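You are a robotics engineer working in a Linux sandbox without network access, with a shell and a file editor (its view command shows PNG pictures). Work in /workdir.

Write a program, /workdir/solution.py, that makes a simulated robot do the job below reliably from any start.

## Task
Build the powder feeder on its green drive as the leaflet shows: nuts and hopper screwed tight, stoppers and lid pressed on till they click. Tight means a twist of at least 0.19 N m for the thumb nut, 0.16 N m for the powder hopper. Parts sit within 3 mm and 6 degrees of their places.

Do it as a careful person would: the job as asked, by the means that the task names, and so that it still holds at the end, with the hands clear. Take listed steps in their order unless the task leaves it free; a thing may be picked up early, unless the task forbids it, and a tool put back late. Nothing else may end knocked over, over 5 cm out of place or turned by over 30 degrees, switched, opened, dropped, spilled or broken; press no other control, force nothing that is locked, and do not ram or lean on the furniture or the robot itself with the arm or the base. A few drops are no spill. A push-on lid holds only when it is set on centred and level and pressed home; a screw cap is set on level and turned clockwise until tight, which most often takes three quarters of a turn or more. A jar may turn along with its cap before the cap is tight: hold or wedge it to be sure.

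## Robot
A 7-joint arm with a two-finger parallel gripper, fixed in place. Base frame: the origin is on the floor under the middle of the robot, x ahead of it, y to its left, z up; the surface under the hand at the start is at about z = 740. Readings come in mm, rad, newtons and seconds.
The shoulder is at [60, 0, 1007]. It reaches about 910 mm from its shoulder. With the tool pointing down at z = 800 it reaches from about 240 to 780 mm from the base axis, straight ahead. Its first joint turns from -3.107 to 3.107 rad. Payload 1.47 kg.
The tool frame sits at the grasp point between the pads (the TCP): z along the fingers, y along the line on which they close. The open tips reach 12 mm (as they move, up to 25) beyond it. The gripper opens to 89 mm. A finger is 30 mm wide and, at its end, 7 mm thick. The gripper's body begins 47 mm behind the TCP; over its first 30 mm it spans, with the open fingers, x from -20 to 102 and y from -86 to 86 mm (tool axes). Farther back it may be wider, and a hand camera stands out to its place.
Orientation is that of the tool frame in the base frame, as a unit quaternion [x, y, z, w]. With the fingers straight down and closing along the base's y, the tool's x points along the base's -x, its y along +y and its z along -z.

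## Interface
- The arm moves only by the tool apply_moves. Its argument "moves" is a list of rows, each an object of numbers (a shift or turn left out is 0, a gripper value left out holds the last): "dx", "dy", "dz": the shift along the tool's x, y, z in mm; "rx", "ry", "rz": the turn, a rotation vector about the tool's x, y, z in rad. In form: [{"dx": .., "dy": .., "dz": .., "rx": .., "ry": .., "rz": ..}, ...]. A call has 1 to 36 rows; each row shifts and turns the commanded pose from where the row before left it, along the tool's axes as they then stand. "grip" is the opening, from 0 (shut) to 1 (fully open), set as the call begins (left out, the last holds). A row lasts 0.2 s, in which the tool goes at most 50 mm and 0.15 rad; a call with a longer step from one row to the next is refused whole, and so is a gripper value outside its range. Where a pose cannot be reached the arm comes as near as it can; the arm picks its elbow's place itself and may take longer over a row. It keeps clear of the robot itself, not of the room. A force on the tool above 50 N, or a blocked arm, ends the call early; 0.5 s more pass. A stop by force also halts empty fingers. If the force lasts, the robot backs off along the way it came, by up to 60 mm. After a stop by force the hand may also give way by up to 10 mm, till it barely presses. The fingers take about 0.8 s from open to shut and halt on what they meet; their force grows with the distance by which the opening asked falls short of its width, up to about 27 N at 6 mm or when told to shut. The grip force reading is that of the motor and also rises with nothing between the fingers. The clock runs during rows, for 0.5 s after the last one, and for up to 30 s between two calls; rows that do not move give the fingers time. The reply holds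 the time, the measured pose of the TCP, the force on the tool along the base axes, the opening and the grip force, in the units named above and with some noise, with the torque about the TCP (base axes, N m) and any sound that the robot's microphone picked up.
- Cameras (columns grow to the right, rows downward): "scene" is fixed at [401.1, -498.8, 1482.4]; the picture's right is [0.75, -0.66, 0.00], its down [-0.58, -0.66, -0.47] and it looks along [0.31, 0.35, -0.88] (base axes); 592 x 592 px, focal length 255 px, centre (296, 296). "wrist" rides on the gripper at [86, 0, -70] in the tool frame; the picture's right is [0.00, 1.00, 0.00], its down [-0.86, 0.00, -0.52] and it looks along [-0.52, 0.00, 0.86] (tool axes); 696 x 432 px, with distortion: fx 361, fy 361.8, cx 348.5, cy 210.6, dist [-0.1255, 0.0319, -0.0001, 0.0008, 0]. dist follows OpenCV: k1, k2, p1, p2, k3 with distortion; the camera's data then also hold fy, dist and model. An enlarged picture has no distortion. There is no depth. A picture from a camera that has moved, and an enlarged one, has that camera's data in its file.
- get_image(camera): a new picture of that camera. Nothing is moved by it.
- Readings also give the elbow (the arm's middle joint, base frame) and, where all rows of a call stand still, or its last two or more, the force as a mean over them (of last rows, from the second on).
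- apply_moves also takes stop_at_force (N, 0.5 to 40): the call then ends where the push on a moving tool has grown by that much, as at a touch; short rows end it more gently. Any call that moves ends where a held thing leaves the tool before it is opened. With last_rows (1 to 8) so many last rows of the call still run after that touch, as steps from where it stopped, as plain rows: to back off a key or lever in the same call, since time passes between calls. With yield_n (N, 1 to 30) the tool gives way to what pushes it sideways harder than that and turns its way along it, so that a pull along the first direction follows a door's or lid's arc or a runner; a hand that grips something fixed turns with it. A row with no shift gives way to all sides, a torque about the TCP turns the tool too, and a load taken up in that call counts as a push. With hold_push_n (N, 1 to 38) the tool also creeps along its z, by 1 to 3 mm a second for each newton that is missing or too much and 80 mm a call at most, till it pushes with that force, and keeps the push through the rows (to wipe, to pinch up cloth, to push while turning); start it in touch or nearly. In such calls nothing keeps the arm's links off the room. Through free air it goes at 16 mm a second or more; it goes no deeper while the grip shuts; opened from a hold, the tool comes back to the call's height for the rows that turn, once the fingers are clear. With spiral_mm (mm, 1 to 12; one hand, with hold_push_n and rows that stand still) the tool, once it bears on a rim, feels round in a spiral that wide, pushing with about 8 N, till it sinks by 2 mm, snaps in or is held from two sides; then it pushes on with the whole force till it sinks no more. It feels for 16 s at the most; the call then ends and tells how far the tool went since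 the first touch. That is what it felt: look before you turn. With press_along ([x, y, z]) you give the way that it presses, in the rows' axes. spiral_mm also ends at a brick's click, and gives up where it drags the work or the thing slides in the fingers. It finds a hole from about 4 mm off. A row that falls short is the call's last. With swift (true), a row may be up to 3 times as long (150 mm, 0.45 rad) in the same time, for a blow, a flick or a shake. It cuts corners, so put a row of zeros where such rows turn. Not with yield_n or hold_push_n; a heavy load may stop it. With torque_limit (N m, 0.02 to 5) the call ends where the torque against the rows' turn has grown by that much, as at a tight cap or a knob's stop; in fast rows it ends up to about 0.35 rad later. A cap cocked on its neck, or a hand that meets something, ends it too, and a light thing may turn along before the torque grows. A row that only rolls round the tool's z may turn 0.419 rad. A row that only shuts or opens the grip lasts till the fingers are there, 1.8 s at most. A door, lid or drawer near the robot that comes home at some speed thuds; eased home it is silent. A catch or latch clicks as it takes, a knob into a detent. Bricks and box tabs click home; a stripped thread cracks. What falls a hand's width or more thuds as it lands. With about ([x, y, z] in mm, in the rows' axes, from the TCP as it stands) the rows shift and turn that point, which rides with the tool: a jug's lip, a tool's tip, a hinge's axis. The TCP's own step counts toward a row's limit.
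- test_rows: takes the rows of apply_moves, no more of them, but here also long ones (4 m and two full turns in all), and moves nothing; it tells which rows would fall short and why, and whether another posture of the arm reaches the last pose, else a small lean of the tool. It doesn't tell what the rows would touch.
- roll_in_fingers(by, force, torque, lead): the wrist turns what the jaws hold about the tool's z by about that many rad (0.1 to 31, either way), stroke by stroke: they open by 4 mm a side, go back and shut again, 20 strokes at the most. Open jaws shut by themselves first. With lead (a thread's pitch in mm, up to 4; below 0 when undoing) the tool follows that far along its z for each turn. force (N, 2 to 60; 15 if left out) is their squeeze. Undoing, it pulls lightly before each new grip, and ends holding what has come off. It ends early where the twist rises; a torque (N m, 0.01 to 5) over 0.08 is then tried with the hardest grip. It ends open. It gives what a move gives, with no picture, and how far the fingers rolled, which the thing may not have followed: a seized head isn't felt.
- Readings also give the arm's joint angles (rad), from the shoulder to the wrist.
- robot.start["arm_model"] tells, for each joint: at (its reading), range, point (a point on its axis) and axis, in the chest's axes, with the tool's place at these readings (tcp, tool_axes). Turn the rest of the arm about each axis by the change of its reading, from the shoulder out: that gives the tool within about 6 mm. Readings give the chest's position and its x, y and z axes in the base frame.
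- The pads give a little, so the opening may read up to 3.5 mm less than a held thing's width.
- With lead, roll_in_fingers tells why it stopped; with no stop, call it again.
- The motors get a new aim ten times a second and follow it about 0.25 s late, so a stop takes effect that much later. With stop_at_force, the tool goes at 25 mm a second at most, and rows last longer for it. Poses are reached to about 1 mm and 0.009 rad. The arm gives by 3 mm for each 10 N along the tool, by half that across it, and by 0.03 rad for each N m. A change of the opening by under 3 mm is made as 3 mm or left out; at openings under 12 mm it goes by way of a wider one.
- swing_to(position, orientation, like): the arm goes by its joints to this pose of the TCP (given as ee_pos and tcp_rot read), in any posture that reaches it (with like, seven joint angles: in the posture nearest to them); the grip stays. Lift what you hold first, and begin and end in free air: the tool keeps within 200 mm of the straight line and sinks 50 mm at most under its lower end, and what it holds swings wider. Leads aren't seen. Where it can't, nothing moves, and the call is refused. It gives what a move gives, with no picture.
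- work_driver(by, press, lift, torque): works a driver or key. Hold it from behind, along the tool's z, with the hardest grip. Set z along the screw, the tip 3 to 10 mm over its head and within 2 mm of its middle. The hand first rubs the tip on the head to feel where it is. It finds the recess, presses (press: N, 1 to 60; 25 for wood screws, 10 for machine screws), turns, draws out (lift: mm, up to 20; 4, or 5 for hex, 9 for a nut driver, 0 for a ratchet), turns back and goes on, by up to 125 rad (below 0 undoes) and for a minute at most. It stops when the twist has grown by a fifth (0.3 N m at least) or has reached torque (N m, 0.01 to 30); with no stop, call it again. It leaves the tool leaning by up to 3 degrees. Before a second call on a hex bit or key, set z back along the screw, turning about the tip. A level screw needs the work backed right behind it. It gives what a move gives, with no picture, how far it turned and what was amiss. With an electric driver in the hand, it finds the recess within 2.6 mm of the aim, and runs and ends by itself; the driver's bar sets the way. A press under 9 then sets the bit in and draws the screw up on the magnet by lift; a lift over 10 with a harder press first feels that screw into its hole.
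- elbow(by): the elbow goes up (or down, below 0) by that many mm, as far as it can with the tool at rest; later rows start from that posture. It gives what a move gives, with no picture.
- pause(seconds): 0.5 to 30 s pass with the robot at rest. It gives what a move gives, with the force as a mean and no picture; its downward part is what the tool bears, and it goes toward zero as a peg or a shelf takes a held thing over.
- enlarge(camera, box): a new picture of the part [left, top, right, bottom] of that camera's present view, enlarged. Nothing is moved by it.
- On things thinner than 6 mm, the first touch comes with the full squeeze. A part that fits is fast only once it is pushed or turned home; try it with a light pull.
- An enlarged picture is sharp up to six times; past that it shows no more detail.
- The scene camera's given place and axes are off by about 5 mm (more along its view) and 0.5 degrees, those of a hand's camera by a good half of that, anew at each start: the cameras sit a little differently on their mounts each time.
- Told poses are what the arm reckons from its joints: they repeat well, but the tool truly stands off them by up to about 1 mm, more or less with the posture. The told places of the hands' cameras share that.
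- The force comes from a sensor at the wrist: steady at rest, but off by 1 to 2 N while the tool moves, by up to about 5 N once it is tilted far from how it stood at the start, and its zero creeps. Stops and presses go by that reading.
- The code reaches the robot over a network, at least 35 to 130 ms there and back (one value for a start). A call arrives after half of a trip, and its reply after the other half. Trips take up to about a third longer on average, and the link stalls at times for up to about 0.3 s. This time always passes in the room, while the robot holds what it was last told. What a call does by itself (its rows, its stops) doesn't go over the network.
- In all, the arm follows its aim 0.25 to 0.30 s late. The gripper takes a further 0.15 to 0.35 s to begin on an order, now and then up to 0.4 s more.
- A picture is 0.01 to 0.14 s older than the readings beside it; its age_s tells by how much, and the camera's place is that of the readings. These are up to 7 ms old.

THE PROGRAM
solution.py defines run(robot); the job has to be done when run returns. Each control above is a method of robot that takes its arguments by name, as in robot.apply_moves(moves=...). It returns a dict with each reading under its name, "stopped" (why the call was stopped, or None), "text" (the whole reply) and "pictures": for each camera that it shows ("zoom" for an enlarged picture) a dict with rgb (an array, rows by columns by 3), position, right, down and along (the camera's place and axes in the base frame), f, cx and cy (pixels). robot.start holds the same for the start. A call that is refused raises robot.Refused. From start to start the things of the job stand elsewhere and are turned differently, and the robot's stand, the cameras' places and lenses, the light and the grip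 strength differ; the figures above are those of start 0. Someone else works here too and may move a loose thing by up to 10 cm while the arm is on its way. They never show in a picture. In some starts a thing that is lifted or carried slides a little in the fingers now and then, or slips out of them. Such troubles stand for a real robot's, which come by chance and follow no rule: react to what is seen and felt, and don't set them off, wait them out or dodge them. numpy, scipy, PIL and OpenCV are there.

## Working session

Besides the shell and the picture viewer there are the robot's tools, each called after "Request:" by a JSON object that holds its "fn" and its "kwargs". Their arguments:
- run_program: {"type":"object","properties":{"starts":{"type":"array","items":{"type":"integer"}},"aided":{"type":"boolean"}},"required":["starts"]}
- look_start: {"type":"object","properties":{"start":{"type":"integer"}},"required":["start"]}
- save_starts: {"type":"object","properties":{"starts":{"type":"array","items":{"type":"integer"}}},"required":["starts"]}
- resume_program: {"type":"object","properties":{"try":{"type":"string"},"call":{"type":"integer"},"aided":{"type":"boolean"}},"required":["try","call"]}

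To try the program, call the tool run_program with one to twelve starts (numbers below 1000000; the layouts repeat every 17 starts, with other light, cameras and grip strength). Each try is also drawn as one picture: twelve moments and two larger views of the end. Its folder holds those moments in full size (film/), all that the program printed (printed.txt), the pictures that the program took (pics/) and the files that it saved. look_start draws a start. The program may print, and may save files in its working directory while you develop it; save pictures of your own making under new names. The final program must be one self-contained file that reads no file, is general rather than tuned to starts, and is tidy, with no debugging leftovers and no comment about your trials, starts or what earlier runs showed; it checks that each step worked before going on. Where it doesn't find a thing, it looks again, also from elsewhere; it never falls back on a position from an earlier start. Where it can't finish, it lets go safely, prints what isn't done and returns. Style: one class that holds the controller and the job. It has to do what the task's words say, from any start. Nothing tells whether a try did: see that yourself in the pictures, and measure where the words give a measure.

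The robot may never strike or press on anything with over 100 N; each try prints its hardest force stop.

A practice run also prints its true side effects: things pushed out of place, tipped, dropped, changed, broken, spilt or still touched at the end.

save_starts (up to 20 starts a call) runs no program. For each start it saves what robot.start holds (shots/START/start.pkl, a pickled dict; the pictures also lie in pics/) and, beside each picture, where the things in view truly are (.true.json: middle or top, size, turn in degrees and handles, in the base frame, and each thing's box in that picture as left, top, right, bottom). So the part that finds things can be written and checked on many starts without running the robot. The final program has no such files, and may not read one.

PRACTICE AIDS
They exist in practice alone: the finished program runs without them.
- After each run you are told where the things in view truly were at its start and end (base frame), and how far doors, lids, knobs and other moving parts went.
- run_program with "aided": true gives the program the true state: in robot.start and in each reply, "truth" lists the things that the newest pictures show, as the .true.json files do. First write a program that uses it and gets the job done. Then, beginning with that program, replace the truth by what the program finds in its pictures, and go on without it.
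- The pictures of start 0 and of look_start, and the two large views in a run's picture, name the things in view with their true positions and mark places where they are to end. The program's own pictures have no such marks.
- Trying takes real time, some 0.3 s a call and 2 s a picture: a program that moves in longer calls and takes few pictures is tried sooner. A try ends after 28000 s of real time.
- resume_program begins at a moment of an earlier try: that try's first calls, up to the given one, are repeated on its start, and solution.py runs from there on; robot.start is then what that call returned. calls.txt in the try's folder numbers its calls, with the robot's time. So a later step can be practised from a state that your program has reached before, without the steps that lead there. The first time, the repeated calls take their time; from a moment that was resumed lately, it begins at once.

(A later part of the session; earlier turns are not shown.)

```bash
cd /workdir && sed -n 420,900p dev/main.py
```

```text
    offsets = np.arange(-reach, reach + 0.01, 0.25)
    strength = edge_strength(view, pixels[:, None] + offsets[:, None] * normals[:, None],
                             normals[:, None], 1.0)
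    inner = strength[:, 1:-1]
    peaks = (inner >= strength[:, :-2]) & (inner > strength[:, 2:]) & (inner > 1.5)
    worth = np.where(peaks, np.sqrt(inner) / (1 + (2 * offsets[1:-1] / reach) ** 2), 0)
    found = peaks.any(1)
    pixels = pixels + offsets[1:-1][worth.argmax(1), None] * normals
    return Record(view=view, points=points[found], pixels=pixels[found], normals=normals[found],
                  count=len(points))


def misfit(match, pose):
    return ((project(match.view, apply(pose, match.points)) - match.pixels) * match.normals).sum(1)


def refine(views, kind, pose, freedom):
    """Fits a pose to the edges in some views. Gives it with the share of edges that agree.

    freedom: how far the pose may be expected to be off, in mm along and degrees about the part's axes.
    """
    start, amount, freedom = pose, np.zeros(6), np.array(freedom, float)

    def misfits(pose):
        return np.concatenate([misfit(match, pose) for match in matches])

    for reach in (3.0, 2.0, 1.5):
        matches = [match_edges(view, kind, pose, reach) for view in views]
        if len(misfits(pose)) < 12:
            return start, 0.0
        amount = least_squares(lambda a: np.r_[misfits(start @ nudge(a * freedom)), a],
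                               amount, loss='soft_l1', f_scale=0.5).x
        pose = start @ nudge(amount * freedom)
    return pose, (np.abs(misfits(pose)) < 1).sum() / sum(match.count for match in matches)


def shrunk(view, point, cell):
    """The view with coarser pixels, each that many mm wide at the point."""
    scale = min(pixel_size(view, point) / cell, 1)
    return Record(rgb=cv2.resize(view.rgb, None, fx=scale, fy=scale, interpolation=cv2.INTER_AREA),
                  fx=view.fx * scale, fy=view.fy * scale, cx=(view.cx + .5) * scale - .5,
                  cy=(view.cy + .5) * scale - .5, dist=view.dist, slopes={}, pose=view.pose, tool=view.tool,
                  gap=view.gap)


def attitudes(kind, heading):
    """The ways in which a part may lie, about 12 degrees apart."""
    spins = heading + np.array((-8, 0, 8) if kind.keyed else np.arange(0, kind.period or 1, 20))
    for tilt in range(0, 37 if kind.keyed else 97 if kind.reversible else 181, 12):
        for a in np.linspace(0, 2 * np.pi, int(30 * np.sin(np.radians(tilt))) + 1, endpoint=False):
            for spin in spins:
                yield turn(tilt * np.cos(a), tilt * np.sin(a)) @ turn(z=spin)


def lie_of(views, kind, guess):
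    """Tries every attitude of a part near a guessed pose. Gives the best pose with its share of edges."""
    middle, cell = middle_of(kind, guess), max(kind.size / 50, 0.5)
    levels = [[shrunk(view, middle, cell / finer) for view in views] for finer in (1, 2, 4)]
    steps = 1.5 * np.arange(-12, 13)
    offsets = np.stack(np.meshgrid(steps, steps), -1)[:, :, None]
    shifts = cell * np.stack(np.meshgrid(steps, steps, steps), -1).reshape(-1, 3)
    lookups = [(project(view, middle + shifts) - project(view, middle)) / 1.5 + 12 for view in levels[0]]
    found = []
    for attitude in attitudes(kind, heading_of(guess[:3, 0])):
        pose, scores = shift(*middle) @ attitude @ shift(z=-kind.height / 2), np.zeros(len(shifts))
        for view, lookup in zip(levels[0], lookups):
            _, pixels, normals = shown_edges(view, kind, pose)
            stride = len(pixels) // 100 + 1
            if len(pixels) >= 20:
                strength = edge_strength(view, pixels[::stride] + offsets, normals[::stride], 1.0)
                scores += sample((strength / (strength + 3)).mean(-1).astype(np.float32), lookup)
        found.append((shift(*shifts[scores.argmax()]) @ pose, scores.max()))
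    for count, level in zip((24, 12, 6), levels):
        found = [refine(level, kind, pose, (10, 10, 10, 10, 10, 10 if kind.period else 0))
                 for pose, _ in sorted(found, key=lambda fit: -fit[1])[:count]]
    return max(found, key=lambda fit: fit[1])


def meeting_point(eyes, points, trust=0.2):
    """The point nearest to the lines of sight from the eyes through the points, and its distance from them."""
    across = [np.eye(3) - np.outer(ray, ray) for ray in unit(np.array(points) - eyes)]
    rows = np.vstack(across + [trust * np.eye(3)])
    wanted = np.concatenate([a @ eye for a, eye in zip(across, eyes)] + [trust * np.mean(points, axis=0)])
    point = np.linalg.lstsq(rows, wanted, rcond=None)[0]
    return point, np.linalg.norm(rows @ point - wanted)


# ---------------------------------------------------------------- finding things

CELL = 2.0
# Range of brightness, tint (red and blue over green) and its tolerance: logarithms, against the bench.
COLOURS = {
    'bench': ((-.5, .4), (0, 0), .06),
    'green': ((-.6, 0), (-.23, .01), .1),
    'tray': ((-.6, -.1), (.05, .15), .05),
    'metal': ((-.9, .9), (.12, .09), .06),
    'white': ((.25, .9), (.13, .05), .08),
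    'black': ((-1.8, -.42), (.12, .1), .07),
    'brass': ((-.8, .6), (.33, -.65), .35),
    'red': ((-1.2, .1), (1, .03), .5),
    'blue': ((-1, .2), (-.2, .52), .25),
    'paper': ((0, .9), (.15, 0), .07)}


def hues(kind):
    return {'metal' if colour in ('white', 'black') else colour for colour, *_ in kind.face[1:]}


def level_grid(window, z, spacing=CELL):
    x, y = np.meshgrid(np.arange(*window[0], spacing), np.arange(*window[1], spacing), indexing='ij')
    return np.stack([x, y, np.full(x.shape, z)], -1)


def add_tones(view):
    """Adds the picture's colours against the bench's, and the mask of what the fingers leave clear."""
    clear = np.ones(view.rgb.shape[:2], np.uint8)
    for box in hand_boxes(view.gap)[:8]:
        corners = np.stack(np.meshgrid(*box.T), -1).reshape(-1, 3)
        pixels = np.clip(project(view, apply(view.tool, corners)), -5000, 5000).astype(np.int32)
        cv2.fillConvexPoly(clear, cv2.convexHull(pixels), 0)
    view.clear = ndimage.binary_erosion(clear, iterations=10).astype(np.float32)
    tones = np.log(cv2.GaussianBlur(view.rgb.astype(np.float32), (0, 0), .7) + 8)
    pixels = project(view, level_grid(((420, 850), (-470, 350)), BENCH, 8))
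    view.tones = tones - np.median(sample(tones, pixels[sample(view.clear, pixels) > .9]), axis=0)
    return view


def likeness(tones, colour):
    (dark, bright), (red, blue), tolerance = COLOURS[colour]
    r, g, b = np.moveaxis(tones, -1, 0)
    level = (r + g + b) / 3
    off = (((level - np.clip(level, dark, bright)) / .1) ** 2
           + ((r - g - red) ** 2 + (b - g - blue) ** 2) / tolerance ** 2)
    return 1 / (1 + off * off)


def laid_flat(views, grid):
    """Each view's tones on a level grid, with the cells that it sees."""
    for view in views:
        pixels = project(view, grid)
        seen = sample(view.clear, pixels) > .99
        if seen.any():
            yield sample(view.tones, pixels), seen


def evidence(views, grid, colours):
    """Maps of some colours, and of the edges' doubled direction, as the views agree on them."""
    maps = np.zeros((len(colours) + 3, *grid.shape[:2]), np.float32)
    for tones, seen in laid_flat(views, grid):
        gx, gy = (cv2.Sobel(tones, -1, *order, scale=1 / 8) for order in ((0, 1), (1, 0)))
        xx, xy, yy = (np.einsum('ijk,ijk->ij', *pair) for pair in ((gx, gx), (gx, gy), (gy, gy)))
        power = xx + yy + .003
        maps += seen * np.array([*(likeness(tones, c) for c in colours), (xx - yy) / power, 2 * xy / power, seen])
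    maps = maps[:-1] / (maps[-1] + .3)
    return dict(zip(colours, maps)), maps[-2:]


def face_score(kind, angle, colours, edges):
    """How well a part's face, turned by that angle, suits each cell of the maps."""
    height, *rings = kind.face
    half = int(np.linalg.norm(kind.shell[:, :2], axis=1).max() / CELL) + 2
    cells = apply(turn(z=-angle), level_grid([(-half * CELL, half * CELL + 1)] * 2, 0))
    score = 1.0
    for colour, inner, outer, x, y in rings:
        away = np.hypot(cells[..., 0] - x, cells[..., 1] - y)
        stencil = ((away >= inner) & (away <= outer)).astype(np.float32)
        score = score * np.maximum(correlate(colours[colour], stencil / stencil.sum()), 0) ** (1 / len(rings))
    points, tangents = (apply(turn(z=angle), np.vstack(column)) for column in zip(*kind.edges))
    level = (np.abs(points[:, 2] - height) < 1.6) & (np.abs(tangents[:, 2]) < .1)
    doubled = 2 * np.arctan2(tangents[level, 1], tangents[level, 0])
    agreement = 0.0
    for field, weights in zip(edges, (-np.cos(doubled), -np.sin(doubled))):
        stencil = np.zeros(cells.shape[:2], np.float32)
        np.add.at(stencil, tuple((np.round(points[level, :2] / CELL).astype(int) + half).T), weights)
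        agreement = agreement + correlate(field, stencil / level.sum())
    return score * np.maximum(agreement, 0)


def flank_score(kind, angle, colours, edges):
    """How well a part on its side, with its top toward that angle, suits each cell of the maps."""
    half = int(kind.size / 2 / CELL) + 3
    along, aside, _ = np.moveaxis(
        apply(turn(z=-angle), level_grid([(-half * CELL, half * CELL + 1)] * 2, 0)), -1, 0)
    widths = (kind.solid * np.arange(kind.solid.shape[1])).max(1) / 10
    width = np.interp(10 * (along + kind.height / 2), np.arange(len(widths)), widths, left=0, right=0)
    stencil = np.clip((width - np.abs(aside)) / CELL + .5, 0, width > 0).astype(np.float32)
    gx, gy = np.gradient(ndimage.gaussian_filter(stencil, .5))
    agreement = (correlate(edges[0], gx * gx - gy * gy) + correlate(edges[1], 2 * gx * gy)) / (gx * gx + gy * gy).sum()
    return np.maximum(correlate(colours[kind.face[1][0]], stencil / stencil.sum()), 0) * np.maximum(agreement, 0)


def correlate(image, stencil):
    return cv2.filter2D(image, -1, stencil, borderType=cv2.BORDER_CONSTANT)


def sightings(views, kind, window, heights, lying=False):
    """The places in a window where a part seems to stand, or to lie, as (score, pose)."""
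    found = []
    for z in heights:
        grid = level_grid(window, z + (kind.radius if lying else kind.face[0]))
        maps = evidence(views, grid, sorted({ring[0] for ring in kind.face[1:]}))
        for angle in (range(0, 360, 15) if lying
                      else np.arange(0, kind.period, 4) - kind.period / 2 if kind.keyed else (0,)):
            score = (flank_score if lying else face_score)(kind, angle, *maps)
            peaks = (score == cv2.dilate(score, np.ones((9, 9)))) & (score > max(.1, score.max() / 4))
            for peak, (x, y, _) in zip(score[peaks], grid[peaks]):
                found.append((peak, on_its_side(kind, (x, y, z), angle) if lying else shift(x, y, z) @ turn(z=angle)))
    return found


def straight_run(points, least):
    """The longest straight run among some points on the bench, if it has that many of them.

    Gives the points along it and its normal, which points away from the robot.
    """
    if len(points) < least:
        return None
    angles = np.radians(np.arange(0, 360, .5))
    normals = np.c_[np.cos(angles), np.sin(angles), 0 * angles]
    strips = np.maximum(points @ normals.T // 8, 0).astype(int)
    votes = np.array([np.convolve(np.bincount(column, minlength=200), (1, 1))[2:200] for column in strips.T])
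    best, strip = np.unravel_index(votes.argmax(), votes.shape)
    run = points[np.abs(points @ normals[best] - 8 * (strip + 2)) < 9]
    if len(run) < least:
        return None
    middle = run.mean(0)
    along = np.linalg.svd(run - middle, full_matrices=False)[2][0]
    reach = (run - middle) @ along
    normal = np.cross(along, UP)
    return middle + np.arange(reach.min() - 20, reach.max() + 20, 12)[:, None] * along, normal * np.sign(normal @ middle)


def surroundings(views):
    """Points of what bounds the work place: the neighbour's side of the yellow line, the leaflet and the wall."""
    bearings = np.radians(np.arange(-65, 65, .6))
    rays = np.c_[np.cos(bearings), np.sin(bearings), 0 * bearings]
    grid = rays[:, None] * np.arange(350.0, 1120, 4)[:, None] + BENCH * UP
    flat = list(laid_flat(views, grid))
    seen = sum(mask for _, mask in flat)
    bench, paper, yellow = (sum(likeness(tones, colour) * mask for tones, mask in flat) / np.maximum(seen, 1)
                            for colour in ('bench', 'paper', 'brass'))
    patches, _ = ndimage.label(ndimage.binary_opening(bench > .4, np.ones((3, 3))))
    bench = (patches > 0) & (np.bincount(patches.ravel())[patches] > 1500)
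    ends = {True: [], False: []}
    for ray in np.flatnonzero(bench.any(1)):
        last = np.flatnonzero(bench[ray])[-1]
        if (seen[ray, last:last + 9] > 0).sum() == 9:
            ends[bool(paper[ray, last + 1:last + 6].max() > .8)].append(grid[ray, last])
    sheets = [np.zeros((1, 3))]
    for points, least, start, slope, extent in (
            (grid[yellow > .5], 80, (15, 60), (1, 0), 200),
            (np.array(ends[True]), 15, (-4, 0), (.57, .82), 330),
            (np.array(ends[False]), 15, (-4, 0), (0, 1), 450)):
        run = straight_run(points, least)
        if run is not None:
            for outward, up in start + np.arange(0, extent, 12)[:, None] * slope:
                sheets.append(run[0] + outward * run[1] + up * UP)
    return np.vstack(sheets)


# ---------------------------------------------------------------- controller and job

class FeederBuilder:
    """Drives the arm and builds the feeder."""

    def __init__(self, robot):
        self.robot = robot
        self.state = robot.start
        self.goal = self.tool()
        self.mount = np.zeros(6)
        self.lens = robot.start['pictures']['wrist']
        self.things = [Record(kind=kind, pose=None, fitted=False, upset=False, misses=[], failed=[])
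                       for kind in KIT]
        self.drive = self.things[0]
        self.room = self.tray = self.cup = self.pegs = self.bare = np.zeros((1, 3))
        self.held = self.grip = self.seen = None
        self.clicked = False
        model = robot.start['arm_model']
        joints = np.array(model['point'], float)
        to_wrist = np.array(model['tool_axes']) @ (joints[4] - model['tcp'])
        self.shoulder = joints[1] + robot.start['chest position']
        self.wrist_back, self.wrist_aside = -to_wrist[2], np.hypot(*to_wrist[:2])
        self.stretch = np.linalg.norm(joints[3] - joints[1]) + np.linalg.norm(joints[4] - joints[3])
        self.camera = inverse(self.tool()) @ camera_pose(self.lens)

    # ------------------------------------------------------------ moving

    def tool(self):
        pose = shift(*self.state['ee_pos'])
        pose[:3, :3] = Rotation.from_quat(self.state['tcp_rot']).as_matrix()
        return pose

    def gap(self):
        return self.state['finger_gap']

    def command(self, control, **arguments):
        self.state = getattr(self.robot, control)(**arguments)
        self.clicked |= 'heard: snap' in self.state['text'] or 'heard: click' in self.state['text']

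    def check_hold(self):
        """Raises LookupError if the held part has left the fingers."""
        if self.held and self.gap() < 2 * self.held.kind.hold[0] - 3.8:
            thing, self.held, self.goal = self.held, None, self.tool()
            thing.pose, thing.upset = self.goal @ self.grip, True
            raise LookupError(f'the {thing.kind.name} slipped out of the fingers')

    def follow(self, poses, step=45.0, swivel=8.0, rest=0, **options):
        """Goes through the poses in straight lines. Tells whether the tool got to the last."""
        rows, aims, at = [], [], self.goal
        for pose in poses:
            start = at
            count = int(max(np.linalg.norm((pose - start)[:3, 3]) / step, turn_between(start, pose) / swivel) + 0.999)
            for index in range(count):
                aim = between(start, pose, (index + 1) / count)
                change = inverse(at) @ aim
                values = np.r_[change[:3, 3], Rotation.from_matrix(change[:3, :3]).as_rotvec()]
                rows.append(dict(zip(('dx', 'dy', 'dz', 'rx', 'ry', 'rz'), values.tolist())))
                aims.append(aim)
                at = aim
        rows += [{'dz': 0.0}] * rest
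        aims += [at] * rest
        for first in range(0, len(rows), 36):
            self.command('apply_moves', moves=rows[first:first + 36], **options)
            self.goal = aims[first:first + 36][-1]
            self.check_hold()
            if self.state['stopped'] or 'out of reach' in self.state['text']:
                self.goal = self.tool()
                return False
        return True

    def settle(self, pose, tolerance=0.5):
        """Goes to a pose in free air and trims what the arm's servos leave over."""
        self.follow([pose], step=20, rest=2)
        for _ in range(3):
            error = (pose - self.tool())[:3, 3]
            if np.hypot(*error[:2]) < tolerance or self.state['stopped']:
                break
            self.follow([shift(*(error * (0.7, 0.7, 0))) @ self.goal], rest=2)

    def set_gap(self, gap):
        self.follow([], rest=4, grip=float(np.clip(gap / FULL_GAP, 0, 1)))

    def feel_down(self, distance, force, step=1.0):
        """Lowers the tool by up to that distance. Tells whether it touched something."""
        return not self.follow([shift(z=-distance) @ self.goal], step=step, stop_at_force=force)

    def bearing(self, point):
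        return heading_of(np.asarray(point)[:2] - self.shoulder[:2])

    def wrist(self, pose):
        """Where the wrist's middle comes to lie for a pose of the tool."""
        back = apply(pose, (0, 0, -self.wrist_back))
        outward = back - self.shoulder
        return back - self.wrist_aside * unit(outward - (outward @ pose[:3, 2]) * pose[:3, 2])

    def slack(self, pose):
        """How much farther the arm could comfortably stretch at this pose."""
        return self.stretch - 9 - np.linalg.norm(self.wrist(pose) - self.shoulder)

    def drawn_in(self, pose):
        """The pose, moved level toward the shoulder as far as reach demands."""
        while self.slack(pose) < 0:
            pose = shift(*(3 * unit((self.shoulder - pose[:3, 3]) * (1, 1, 0)))) @ pose
        return pose

    def obstacles(self, *ignored):
        shells = [apply(thing.pose, thing.kind.shell) for thing in self.things
                  if thing.pose is not None and thing is not self.held
                  and not any(thing is other for other in ignored)]
        return np.vstack(shells + [self.room, self.tray, self.cup, self.pegs])

    def clearance(self, pose, gap, points):
        """The least distance, up to 25, of the hand, wrist and forearm from the points and the bench."""
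        boxes = hand_boxes(gap)
        local = apply(inverse(pose), points)
        local = local[((local > boxes.min((0, 1)) - 25) & (local < boxes.max((0, 1)) + 25)).all(1), None]
        beyond = np.maximum(boxes[:, 0] - local, local - boxes[:, 1])
        least = (np.linalg.norm(np.maximum(beyond, 0), axis=2) + np.minimum(beyond.max(2), 0)).min(initial=25)
        least = min(least, (boxes[8:] * pose[2, :3]).min(1).sum(1).min() + pose[2, 3] - BENCH)
        wrist = self.wrist(pose)
        for centre in (wrist, (wrist + apply(pose, (0, 0, 40 - self.wrist_back))) / 2,
                       wrist + 70 * unit(self.shoulder + 120 * UP - wrist)):
            least = min(least, np.linalg.norm(points - centre, axis=1).min(initial=centre[2] - BENCH) - 58)
        return least

    def load_clearance(self, pose, points):
        """How high the held part passes over the points near it."""
        if self.held is None:
            return 100.0
        shell = apply(pose @ self.grip, self.held.kind.shell)
        low, high = shell.min(0) - 12, shell.max(0) + 12
        near = ((points > low) & (points < high))[:, :2].all(1)
        return shell[:, 2].min() - points[near, 2].max(initial=BENCH)

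    def crossing(self, start, end):
        """Poses on a level way between two poses; the hand turns without passing its end stop."""
        turns = [wrap(heading_of(p[:3, 1]) + 90 - self.bearing(p[:3, 3])) + self.bearing(p[:3, 3])
                 for p in (start, end)]
        bare = [shift(*p[:3, 3]) @ turn(z=-a) @ shift(*-p[:3, 3]) @ p for p, a in zip((start, end), turns)]
        count = int(max(np.linalg.norm((end - start)[:3, 3]) / 40, abs(turns[1] - turns[0]) / 15)) + 1
        way = []
        for share in np.linspace(0, 1, count + 1):
            pose = between(*bare, share)
            pose[:3, :3] = turn(z=np.interp(share, (0, 1), turns))[:3, :3] @ pose[:3, :3]
            way.append(pose)
        return way

    def travel(self, end, gap=None):
        """Goes to a pose in free air, passing over whatever stands in between."""
        self.goal = between(self.goal, self.tool(), 0.35)
        start, points = self.goal, self.obstacles()
        width = max(self.gap(), gap or 0)
        wanted = min([15.0] + [self.clearance(p, width, points) - 1 for p in (start, end)])
        over = min([15.0] + [self.load_clearance(p, points) - 1 for p in (start, end)])
        level = self.crossing(start, end)
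        for height in np.arange(min(start[2, 3], end[2, 3]), 1200, 15):
            way = [self.drawn_in(shift(z=max(height - p[2, 3], 0)) @ p) for p in level]
            checks = way + [between(a, b, .5) for a, b in zip([start] + way, way + [end])]
            if all(self.clearance(p, width, points) > wanted and self.load_clearance(p, points) > over
                   for p in checks):
                break
        options = {} if gap is None else {'grip': gap / FULL_GAP}
        self.follow(way + [end], step=45 if self.held is None else 25, rest=3, **options)
        if self.state['stopped']:
            self.follow([], rest=5)
            raise LookupError('the way was blocked')

    # ------------------------------------------------------------ looking

    def view_of(self, picture):
        """A hand camera's picture with its pose; the picture's own axes are finer than the tool's reading."""
        tool = self.tool()
        if picture is not self.lens:
            tool[:3, :3] = (camera_pose(picture) @ inverse(self.camera))[:3, :3]
        told = tool @ self.camera
        return Record(rgb=np.asarray(picture['rgb'], np.uint8), told=told, pose=told @ nudge(self.mount),
                      fx=picture['f'], fy=picture.get('fy', picture['f']), cx=picture['cx'],
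                      cy=picture['cy'], dist=picture.get('dist'), slopes={}, tool=tool, gap=self.gap())

    def wide_view(self):
        return self.view_of(self.robot.get_image(camera='wrist')['pictures']['wrist'])

    def close_view(self, points, margin):
        """An enlarged picture of the points and a margin round them."""
        camera = self.view_of(self.lens)
        pixels = project(camera, points)
        border = margin / pixel_size(camera, points.mean(0))
        size = np.array(camera.rgb.shape[1::-1])
        half = np.minimum(np.maximum(np.ptp(pixels, axis=0) / 2 + border, size / 12), size / 2)
        middle = np.clip((pixels.min(0) + pixels.max(0)) / 2, half, size - half)
        box = np.r_[middle - half, middle + half].astype(int).tolist()
        return self.view_of(self.robot.enlarge(camera='wrist', box=box)['pictures']['zoom'])

    def view_part(self, kind, pose, margin):
        return self.close_view(apply(pose, np.vstack([edge[0] for edge in kind.edges])), margin)

    def viewpoint(self, point, distance, heading=0.0, lean=0.0, below=0.0):
        """A free and reachable tool pose that has the point that far off, so many degrees below the picture's middle."""
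        points = self.obstacles()
        for extra in range(0, 200, 20):
            seen = apply(self.camera @ turn(x=-below), (0, 0, distance + extra))
            for tilt in np.arange(lean, 56, 4):
                pose = shift(*point) @ downward(self.bearing(point) + heading, tilt) @ shift(*-seen)
                if self.slack(pose) > 0:
                    break
            pose = self.drawn_in(pose)
            if self.clearance(pose, FULL_GAP, points) > 15:
                break
        return pose

    def look_round(self, aside=0.0):
        """Wide pictures of the whole work place, from six places high above it."""
        views = []
        for radius, lean, bearings in ((640, 42, (14, -9, -32)), (500, 25, (-34, -8, 18))):
            for bearing in bearings:
                self.travel(shift(*self.shoulder[:2]) @ turn(z=bearing + aside)
                            @ shift(radius, 0, LOOKOUT) @ downward(0, lean), FULL_GAP)
                views.append(add_tones(self.wide_view()))
        return views

    def is_free(self, thing, pose):
```

```bash
cd /workdir && sed -n 900,1250p dev/main.py
```

```text
    def is_free(self, thing, pose):
        """Tells whether a thing could be at this pose: on the own side of the bench, and not within another.

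        One that was upset may lie on or in anything that it cannot be mistaken for.
        """
        base = np.r_[middle_of(thing.kind, pose)[:2], apply(pose, thing.kind.shell)[:, 2].min()]
        for other in self.things:
            if other.pose is not None and (hues(other.kind) & hues(thing.kind) or not thing.upset):
                local, shell = apply(inverse(other.pose), base), other.kind.shell[:, :2]
                if -45 < local[2] < other.kind.face[0] + (-4 if thing.upset else 30) and (
                        ((local[:2] > shell.min(0)) & (local[:2] < shell.max(0))).all() if other.kind.keyed
                        else np.linalg.norm(local[:2]) < np.linalg.norm(shell, axis=1).max() + 3):
                    return False
        return np.linalg.norm((self.room - base)[:, :2], axis=1).min() > 10

    def likeliest(self, thing, views):
        """The pose at which the views show a thing best; one that was upset may lie anywhere, and anyhow."""
        kind = thing.kind
        heights = [DRIVE_HEIGHT] if kind is DRIVE else [0] if kind is COVER else np.arange(0, 33, 4)
        searches = [(WITHIN_REACH, heights)]
        if thing.upset:
            x, y = self.drive.pose[:2, 3]
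            searches = [(WITHIN_REACH, np.arange(0, 41, 4)),
                        (((x - 110, x + 110), (y - 140, y + 140)), np.arange(44, 181 if kind is STIRRER else 105, 4))]
        found = []
        for window, heights in searches:
            for lying in (False, True) if thing.upset and kind.lies else (False,):
                for score, pose in sightings(views, kind, window, BENCH + np.array(heights), lying):
                    misses = sum(np.linalg.norm((middle_of(kind, pose) - miss)[:2]) < 5 + kind.size / 4
                                 for miss in thing.misses)
                    found.append((score * 0.5 ** misses, pose))
        for score, pose in sorted(found, key=lambda sighting: -sighting[0]):
            if score > 0.12 and self.is_free(thing, pose):
                self.note('found', kind.name, pose[:3, 3], heading_of(pose[:3, 0]), tilt_of(pose), score)
                return pose
        return None

    def locate(self, views):
        """Finds all things that are still loose in the views, and the bare pegs of the tray."""
        loose = sorted((thing for thing in self.things if not thing.fitted), key=lambda thing: thing.upset)
        for thing in loose:
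            thing.pose = None
        for thing in loose:
            thing.pose = self.likeliest(thing, views)
        grid = level_grid(WITHIN_REACH, BENCH + TRAY_HEIGHT + PEG_HEIGHT)
        pegs = grid[evidence(views, grid, ['metal'])[0]['metal'] > .5]
        pegs = pegs[KDTree(self.tray[:, :2]).query(pegs[:, :2])[0] < 3]
        parts = [apply(thing.pose, thing.kind.shell) for thing in self.things if thing.pose is not None]
        self.pegs = pegs[KDTree(np.vstack(parts + [self.room])[:, :2]).query(pegs[:, :2])[0] > 6]

    def survey(self):
        """Finds the drive, the parts and what bounds the work place, and calibrates the hand camera."""
        pose = shift(560, 0, LOOKOUT) @ downward(0, 10)
        self.command('swing_to', position=pose[:3, 3].tolist(), like=[0, 0, 0, 1.9, 0, 1.1, 0],
                     orientation=Rotation.from_matrix(pose[:3, :3]).as_quat().tolist())
        self.goal = self.tool()
        views = []
        for aside in (0, -6, 4):
            views += self.look_round(aside)
            self.room = surroundings(views)
            self.locate(views)
            if all(thing.pose is not None for thing in self.things):
                break
        if self.drive.pose is None:
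            raise RuntimeError('the drive was not found')
        self.calibrate()
        self.drive.fitted = True
        for view in views:
            view.pose = view.told @ nudge(self.mount)
        self.room = surroundings(views)
        grid = level_grid(WITHIN_REACH, BENCH + TRAY_HEIGHT, 4)
        tray = ndimage.binary_opening(evidence(views, grid, ['tray'])[0]['tray'] > .5, np.ones((4, 4)))
        self.tray = np.vstack([self.tray, grid[ndimage.binary_fill_holes(ndimage.binary_closing(tray, iterations=4))]])
        self.locate(views)
        for thing in self.things:
            if thing.kind is STIRRER and thing.pose is not None:
                self.cup = apply(thing.pose, circle(0, 0, 28, 41, 6)[0])
        grid = level_grid(WITHIN_REACH, BENCH, 10)
        self.bare = grid[ndimage.binary_erosion(evidence(views, grid, ['bench'])[0]['bench'] > .5, iterations=5)]

    def calibrate(self):
        """Finds how the camera truly sits on the hand, and the drive's exact pose, from views all round it."""
        drive, views, poses = self.drive, [], []
        for distance, heading, lean, below in (
                (230, 0, 20, -8), (260, 0, 0, -18), (175, 0, 0, 14), (190, 0, 40, 4), (200, -55, 0, -14),
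                (170, -105, 0, 8), (200, 55, 0, -14), (170, 105, 0, 8)):
            self.travel(self.viewpoint(drive.pose[:3, 3] + 15 * UP, distance, heading, lean, below))
            view = self.view_part(DRIVE, drive.pose, 10)
            pose = slide_search(view, DRIVE, drive.pose, 12, depth=10)
            pose = slide_search(view, DRIVE, pose, 0.6, depth=1, spin=0 if views else 8)
            pose, share = refine([view], DRIVE, pose, (2, 2, 2, .3, .3, .3))
            self.note('cal', pose[:3, 3], heading_of(pose[:3, 0]), share)
            if share > 0.4:
                drive.pose = drive.pose if views else shift(*pose[:3, 3]) @ turn(z=heading_of(pose[:3, 0]))
                views.append(view)
                poses.append(pose)
        if len(views) < 6:
            raise RuntimeError('the drive was not seen well enough')
        start, values = drive.pose, np.zeros(10)

        def errors(values):
            for view in views:
                view.pose = view.told @ nudge(values[:6])
            drive.pose = start @ shift(*values[6:9]) @ turn(z=values[9])
            return np.concatenate([misfit(match, drive.pose) for match in matches]
                                  + [values[:6] / (3, 3, 6, .4, .4, .4)])

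        for reach in (1.5, 3.0, 2.0, 1.5):
            matches = [match_edges(view, DRIVE, pose, reach) for view, pose in zip(views, poses)]
            values = least_squares(errors, values, loss='soft_l1', f_scale=0.5).x
            errors(values)
            poses = [drive.pose] * len(views)
        self.mount = values[:6]
        self.note('mount', self.mount, drive.pose[:3, 3], heading_of(drive.pose[:3, 0]),
                  [np.sqrt((misfit(m, drive.pose) ** 2).mean()) for m in matches])

    def note(self, *words):
        pass

    def measure(self, thing, goal=None):
        """Measures a standing part from above and from a slant. Tells whether it is where it was thought.

        If it is to go to a goal, the second look is taken from over the grasp.
        """
        kind = thing.kind
        peak = (0, 0, kind.height)
        span = np.abs(kind.shell[:, :2]).max()
        freedom = (2, 2, 1, 0, 0, 1 if kind.period else 0)
        self.travel(self.viewpoint(apply(thing.pose, peak), 150 + span, below=-20 if span < 20 else -10,
                                   lean=5 if span < 20 else 20), FULL_GAP if span > 20 else self.opening(kind))
        first = self.view_part(kind, thing.pose, 10)
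        pose = slide_search(first, kind, thing.pose, 8, spin=6 if kind.keyed else kind.period / 2)
        pose = slide_search(first, kind, pose, 1.5, depth=5, spin=2 if kind.period else 0)
        pose, share = refine([first], kind, pose, freedom)
        self.note('first', kind.name, pose[:3, 3], share)
        if share < 0.35:
            return False
        thing.pose = pose
        grasp = goal and self.best_grasp(thing, goal)
        self.travel(self.hover(thing, grasp.pose) if grasp else self.viewpoint(apply(pose, peak), 130 + span, below=5))
        other = self.view_part(kind, pose, 8)
        again = search(other, kind, pose, [7 * sight(first, kind, pose), other.pose[:3, 0]])
        again, share = refine([other], kind, again, freedom)
        top, miss = meeting_point([first.pose[:3, 3], other.pose[:3, 3]], [apply(pose, peak), apply(again, peak)])
        pose = between(pose, again, 0.5)
        pose = shift(*(top - apply(pose, peak))) @ pose
        self.note('second', kind.name, again[:3, 3], pose[:3, 3], heading_of(pose[:3, 0]), share, miss)
        if share < 0.3 or miss > 1.5:
            return False
        thing.pose = pose
        return True

    def inspect(self, thing):
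        """Measures a part from three sides, however it lies. Tells whether it is there."""
        kind, views = thing.kind, []
        middle = middle_of(kind, thing.pose)
        for heading, lean, below in ((0, 10, -20), (-75, 0, -10), (75, 0, -10)):
            self.travel(self.viewpoint(middle, 150 + kind.size / 2, heading, lean, below), FULL_GAP)
            views.append(self.close_view(middle[None], 0.7 * kind.size + 6))
        pose, share = lie_of(views, kind, thing.pose)
        self.note('inspect', kind.name, middle_of(kind, pose), tilt_of(pose), heading_of(pose[:3, 2]), share)
        if share < 0.4:
            return False
        level = shift(*middle_of(kind, pose)) @ turn(z=heading_of(pose[:3, 0])) @ shift(z=-kind.height / 2)
        thing.pose = level if tilt_of(pose) < 2 else pose
        return True

    def seen_in_hand(self, kind, expected, play):
        """Where the picture shows a gripped part in the tool frame, if it shows within that play of the expected."""
        view = self.view_part(kind, self.tool() @ expected, 6 + play)
        pose, closing = view.tool @ expected, view.tool[:3, 1]
        ray = sight(view, kind, pose)
        spins = [1.5 * play * pose[:3, 2]] if kind.period else [1.5 * play * UP] if kind is RING else []
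        pose = search(view, kind, pose, [play * np.cross(ray, closing), play * ray, closing],
                      [2 * play * closing, *spins])
        pose, share = refine([view], kind, pose, (2, 2, 2, 2, 2, 2 if kind.period else 0))
        change = inverse(view.tool) @ pose @ inverse(expected)
        self.note('in hand', kind.name, apply(inverse(view.tool) @ pose - expected, (0, 0, kind.height)),
                  Rotation.from_matrix(change[:3, :3]).as_rotvec(degrees=True), share)
        return inverse(view.tool) @ pose if share > 0.35 else None

    def has_slid(self):
        """Looks whether the held part has moved in the fingers, and takes its new place if so."""
        kind = self.held.kind
        seen = self.seen_in_hand(kind, self.seen, 6)
        if seen is None:
            seen = self.seen_in_hand(kind, self.seen, 15)
        if seen is None:
            return False
        slides = apply(seen - self.seen, kind.shell)
        ray = unit(apply(seen, (0, 0, kind.height)) - self.camera[:3, 3])
        if np.linalg.norm(slides - 0.7 * np.outer(slides @ ray, ray), axis=1).mean() < 0.5:
            return False
        self.note('SLID')
        self.grip = seen @ inverse(self.seen) @ self.grip
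        self.seen = seen
        return True

    def height_over(self, kind, seat, guess):
        """Measures, from where the hand is, how far a part stands above its seat."""
        pose = seat @ shift(z=guess)
        view = self.view_part(kind, pose, 10)
        pose = search(view, kind, pose, [7 * UP, 1.5 * view.pose[:3, 0]], [0 * UP if kind.keyed else kind.period / 2 * UP])
        pose, share = refine([view], kind, pose, (1, 1, 2, 0, 0, kind.period > 0))
        offset, ray = apply(pose - seat, (0, 0, kind.height)), sight(view, kind, pose)
        # The part's size tells its distance less well than the seat's axis does.
        offset -= ray * (offset[:2] @ ray[:2]) / (ray[:2] @ ray[:2] + 0.06)
        self.note('height', kind.name, (pose - seat)[:3, 3], offset, share)
        if share < 0.3 or np.hypot(*offset[:2]) > 2:
            raise LookupError(f'the {kind.name} does not show in its place')
        return offset[2]

    # ------------------------------------------------------------ picking and placing

    def opening(self, kind):
        return 2 * kind.hold[0] + (16 if kind.hold[0] > 20 else 12)

    def grasps(self, thing):
        """Tool poses that take a part across its axis, each with its cost."""
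        kind, axis = thing.kind, thing.pose[:3, 2]
        radius, low, top = kind.hold
        middle = apply(thing.pose, (0, 0, (low + top) / 2))
        depth = abs(axis[2]) * (top - low) / 2 + np.hypot(*axis[:2]) * min(radius + 2, 14)
        for heading in range(-130, 131, 10):
            toward = self.bearing(middle) + heading
            closing = downward(toward)[:3, 1]
            if abs(closing @ axis) > 0.1:
                continue
            square = shift(*middle) @ turn(*(np.degrees(closing @ axis) * unit(np.cross(axis, closing))))
            for lean in range(-48, 67, 6):
                across = 0.85 * FINGER_HALF_WIDTH * np.clip(lean / 40, -1, 1)
                height = (FINGER_HALF_WIDTH - abs(across)) * abs(np.sin(np.radians(lean))) - depth
                hand = square @ shift(z=height) @ downward(toward, lean)
                cost = ((abs(lean) + angle_between(hand[:3, 2], -axis)) / 2 + 5 * (lean < 0) + abs(heading) / 15
                        + 30 * kind.keyed * abs(closing @ thing.pose[:3, 1])
                        + 40 * sum(turn_between(hand, failed) < 20 for failed in thing.failed))
                for side in (-44.0, 44.0) if kind is RING else (0,):
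                    yield cost, hand @ shift(across, side, -tip_reach(2 * radius))

    def cheapest(self, options, gap, points, rise, lift=0.0, price=0.0, sequel=lambda pose: 0.0):
        """The best of some (cost, pose) options that is within reach and clear of the points, or None.

        The fingertips may stand just over what lies beneath them, and the pose may be lifted for
        that, at a price for each mm. The sequel tells what else a pose will cost.
        """
        best, ahead = Record(pose=None, cost=np.inf), shift(z=tip_reach(gap - 14) - tip_reach(gap))
        for cost, pose in sorted(options, key=lambda option: option[0]):
            if cost >= best.cost:
                break
            if min(self.slack(pose), self.slack(shift(z=rise) @ pose)) < 0:
                continue
            near = points[np.linalg.norm(points - apply(pose, (0, 0, -120)), axis=1) < 300]
            afar = np.linalg.norm((near - apply(pose, (0, 0, tip_reach(gap))))[:, :2], axis=1) > gap / 2 + 35
            for height in np.arange(0, lift + 0.1, 1.5):
                lifted = shift(z=height) @ pose
                floor = lowest_tip(lifted @ ahead, gap) - 0.5
                if floor < BENCH or cost + price * height >= best.cost:
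                    continue
                room = self.clearance(lifted @ ahead, gap, near[afar | (near[:, 2] > floor)])
                total = cost + price * height + 3 * max(10 - room, 0) + 20 * max(3 - room, 0)
                if room > 1 and total < best.cost:
                    total += sequel(lifted)
                    if total < best.cost:
                        best = Record(pose=lifted, cost=total, lift=height)
        return None if best.pose is None else best

    def best_place(self, kind, grip, goal, points):
        """The best tool pose that brings a part to its goal, or as near over it as the fingertips allow."""
        options = []
        for angle in (0,) if kind.keyed else range(0, 360, 10):
            pose = goal.pose @ turn(z=angle) @ inverse(grip)
            heading = wrap(heading_of(pose[:3, 1]) + 90 - self.bearing(pose[:3, 3]))
            if abs(heading) < 150 and tilt_of(pose) > 110 and abs(pose[2, 1]) < 0.35:
                options.append((abs(heading) / 10 + turn_between(pose, self.goal) / 12 + 50 * abs(pose[2, 1]), pose))
        return self.cheapest(options, 2 * kind.hold[0] + 7, points, goal.entry + 20, goal.entry / 2, 25)

    def best_grasp(self, thing, goal, *ignored):
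        """The best grasp of a part that also serves to bring it to the goal."""
        kind, others = thing.kind, self.obstacles(thing, *ignored)
        slant = np.hypot(*thing.pose[:2, 2])

        def placing(pose):
            place = self.best_place(kind, inverse(pose) @ thing.pose, goal, others)
            return np.inf if place is None else slant * place.cost

        lift = np.interp(slant, (0, 1), (min(kind.hold[2] - kind.hold[1] - 2, 8), min(kind.hold[0] - 2.5, 9)))
        options = [(cost, pose) for cost, pose in self.grasps(thing)
                   if abs(angle_between(-pose[:3, 2], thing.pose[:3, 2]) - tilt_of(goal.pose)) < 70]
        return self.cheapest(options, self.opening(kind), self.obstacles(*ignored), self.rise(kind), lift, 8, placing)

    def resting_places(self, thing):
        """Goals for a part on the bare bench, within easy reach and well away from everything."""
        kind = thing.kind
        reach = np.linalg.norm((self.bare - self.shoulder)[:, :2], axis=1)
        room = KDTree(self.obstacles(thing)[:, :2]).query(self.bare[:, :2])[0]
        way = np.linalg.norm(self.bare - thing.pose[:3, 3], axis=1)
        spot = self.bare[np.argmax(np.minimum(room, 150) - np.abs(reach - 450) / 2 - way / 10)]
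        poses = [shift(*spot) @ turn(z=heading_of(self.drive.pose[:3, 0]))] * kind.stands
        poses += [on_its_side(kind, spot, self.bearing(spot) + away) for away in (130, -130, 90, -90)] * kind.lies
        return [Record(pose=pose, entry=12) for pose in poses]

    def plan_move(self, thing, goals):
        """The first of the goals to which a part can be brought, and the grasp for that."""
        for goal in goals:
            grasp = self.best_grasp(thing, goal)
            if grasp:
                return goal, grasp
        raise LookupError(f'there is no way to take the {thing.kind.name}')

    def make_room(self, thing, goal):
        """Sets aside a part on the bench, if there is one that keeps the hand from a thing."""
        if self.best_grasp(thing, goal) is None:
            for other in self.things:
                if (other is not thing and not other.fitted and other.pose is not None and other.kind.stands
                        and other.pose[2, 3] < BENCH + 10 and np.linalg.norm((other.pose - thing.pose)[:3, 3]) < 250
                        and self.best_grasp(thing, goal, other)):
                    self.set_down(self.pick(other, self.resting_places(other)))
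                    return

    def rise(self, kind):
        """How far a part is lifted straight up to come free of its holder."""
        return 55.0 if kind is STIRRER else 32.0

    def hover(self, thing, pose):
        """The tool pose over the given one at which the fingertips are well above a part."""
        top = apply(thing.pose, thing.kind.shell)[:, 2].max()
        return shift(z=top + 18 - lowest_tip(pose, 2 * thing.kind.hold[0])) @ pose

    def pick(self, thing, goals):
        """Measures a part and lifts it, with a grasp that suits one of the goals. Gives that goal."""
        kind = thing.kind
        inspected = thing.upset and self.inspect(thing)
        standing = tilt_of(thing.pose) < 0.1 and self.measure(thing, goals[0])
        if not (standing or inspected):
            thing.misses.append(middle_of(kind, thing.pose))
            thing.upset = True
            raise LookupError(f'the {kind.name} is not where it was seen')
        goal, grasp = self.plan_move(thing, goals)
        self.note('grasp', grasp.pose[:3, 3], heading_of(grasp.pose[:3, 0]), 180 - tilt_of(grasp.pose), grasp.lift, goals.index(goal))
        thing.failed.append(grasp.pose)
        self.travel(self.hover(thing, grasp.pose), self.opening(kind))
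        self.settle(shift(z=-13) @ self.hover(thing, grasp.pose), 0.7)
        if self.feel_down(self.goal[2, 3] - grasp.pose[2, 3] + min(grasp.lift, 2.5), 5, step=2):
            if self.tool()[2, 3] > grasp.pose[2, 3] + 3:
                raise LookupError(f'the fingers met something on their way round the {kind.name}')
            self.follow([shift(z=0.5 + tip_reach(2 * kind.hold[0]) - tip_reach(self.gap())) @ self.goal], rest=1)
        expected = inverse(self.tool()) @ thing.pose
        self.set_gap(0)
        if abs(self.gap() - 2 * kind.hold[0]) > 3:
            raise LookupError(f'the fingers missed the {kind.name}')
        top = (0, 0, kind.height)
```

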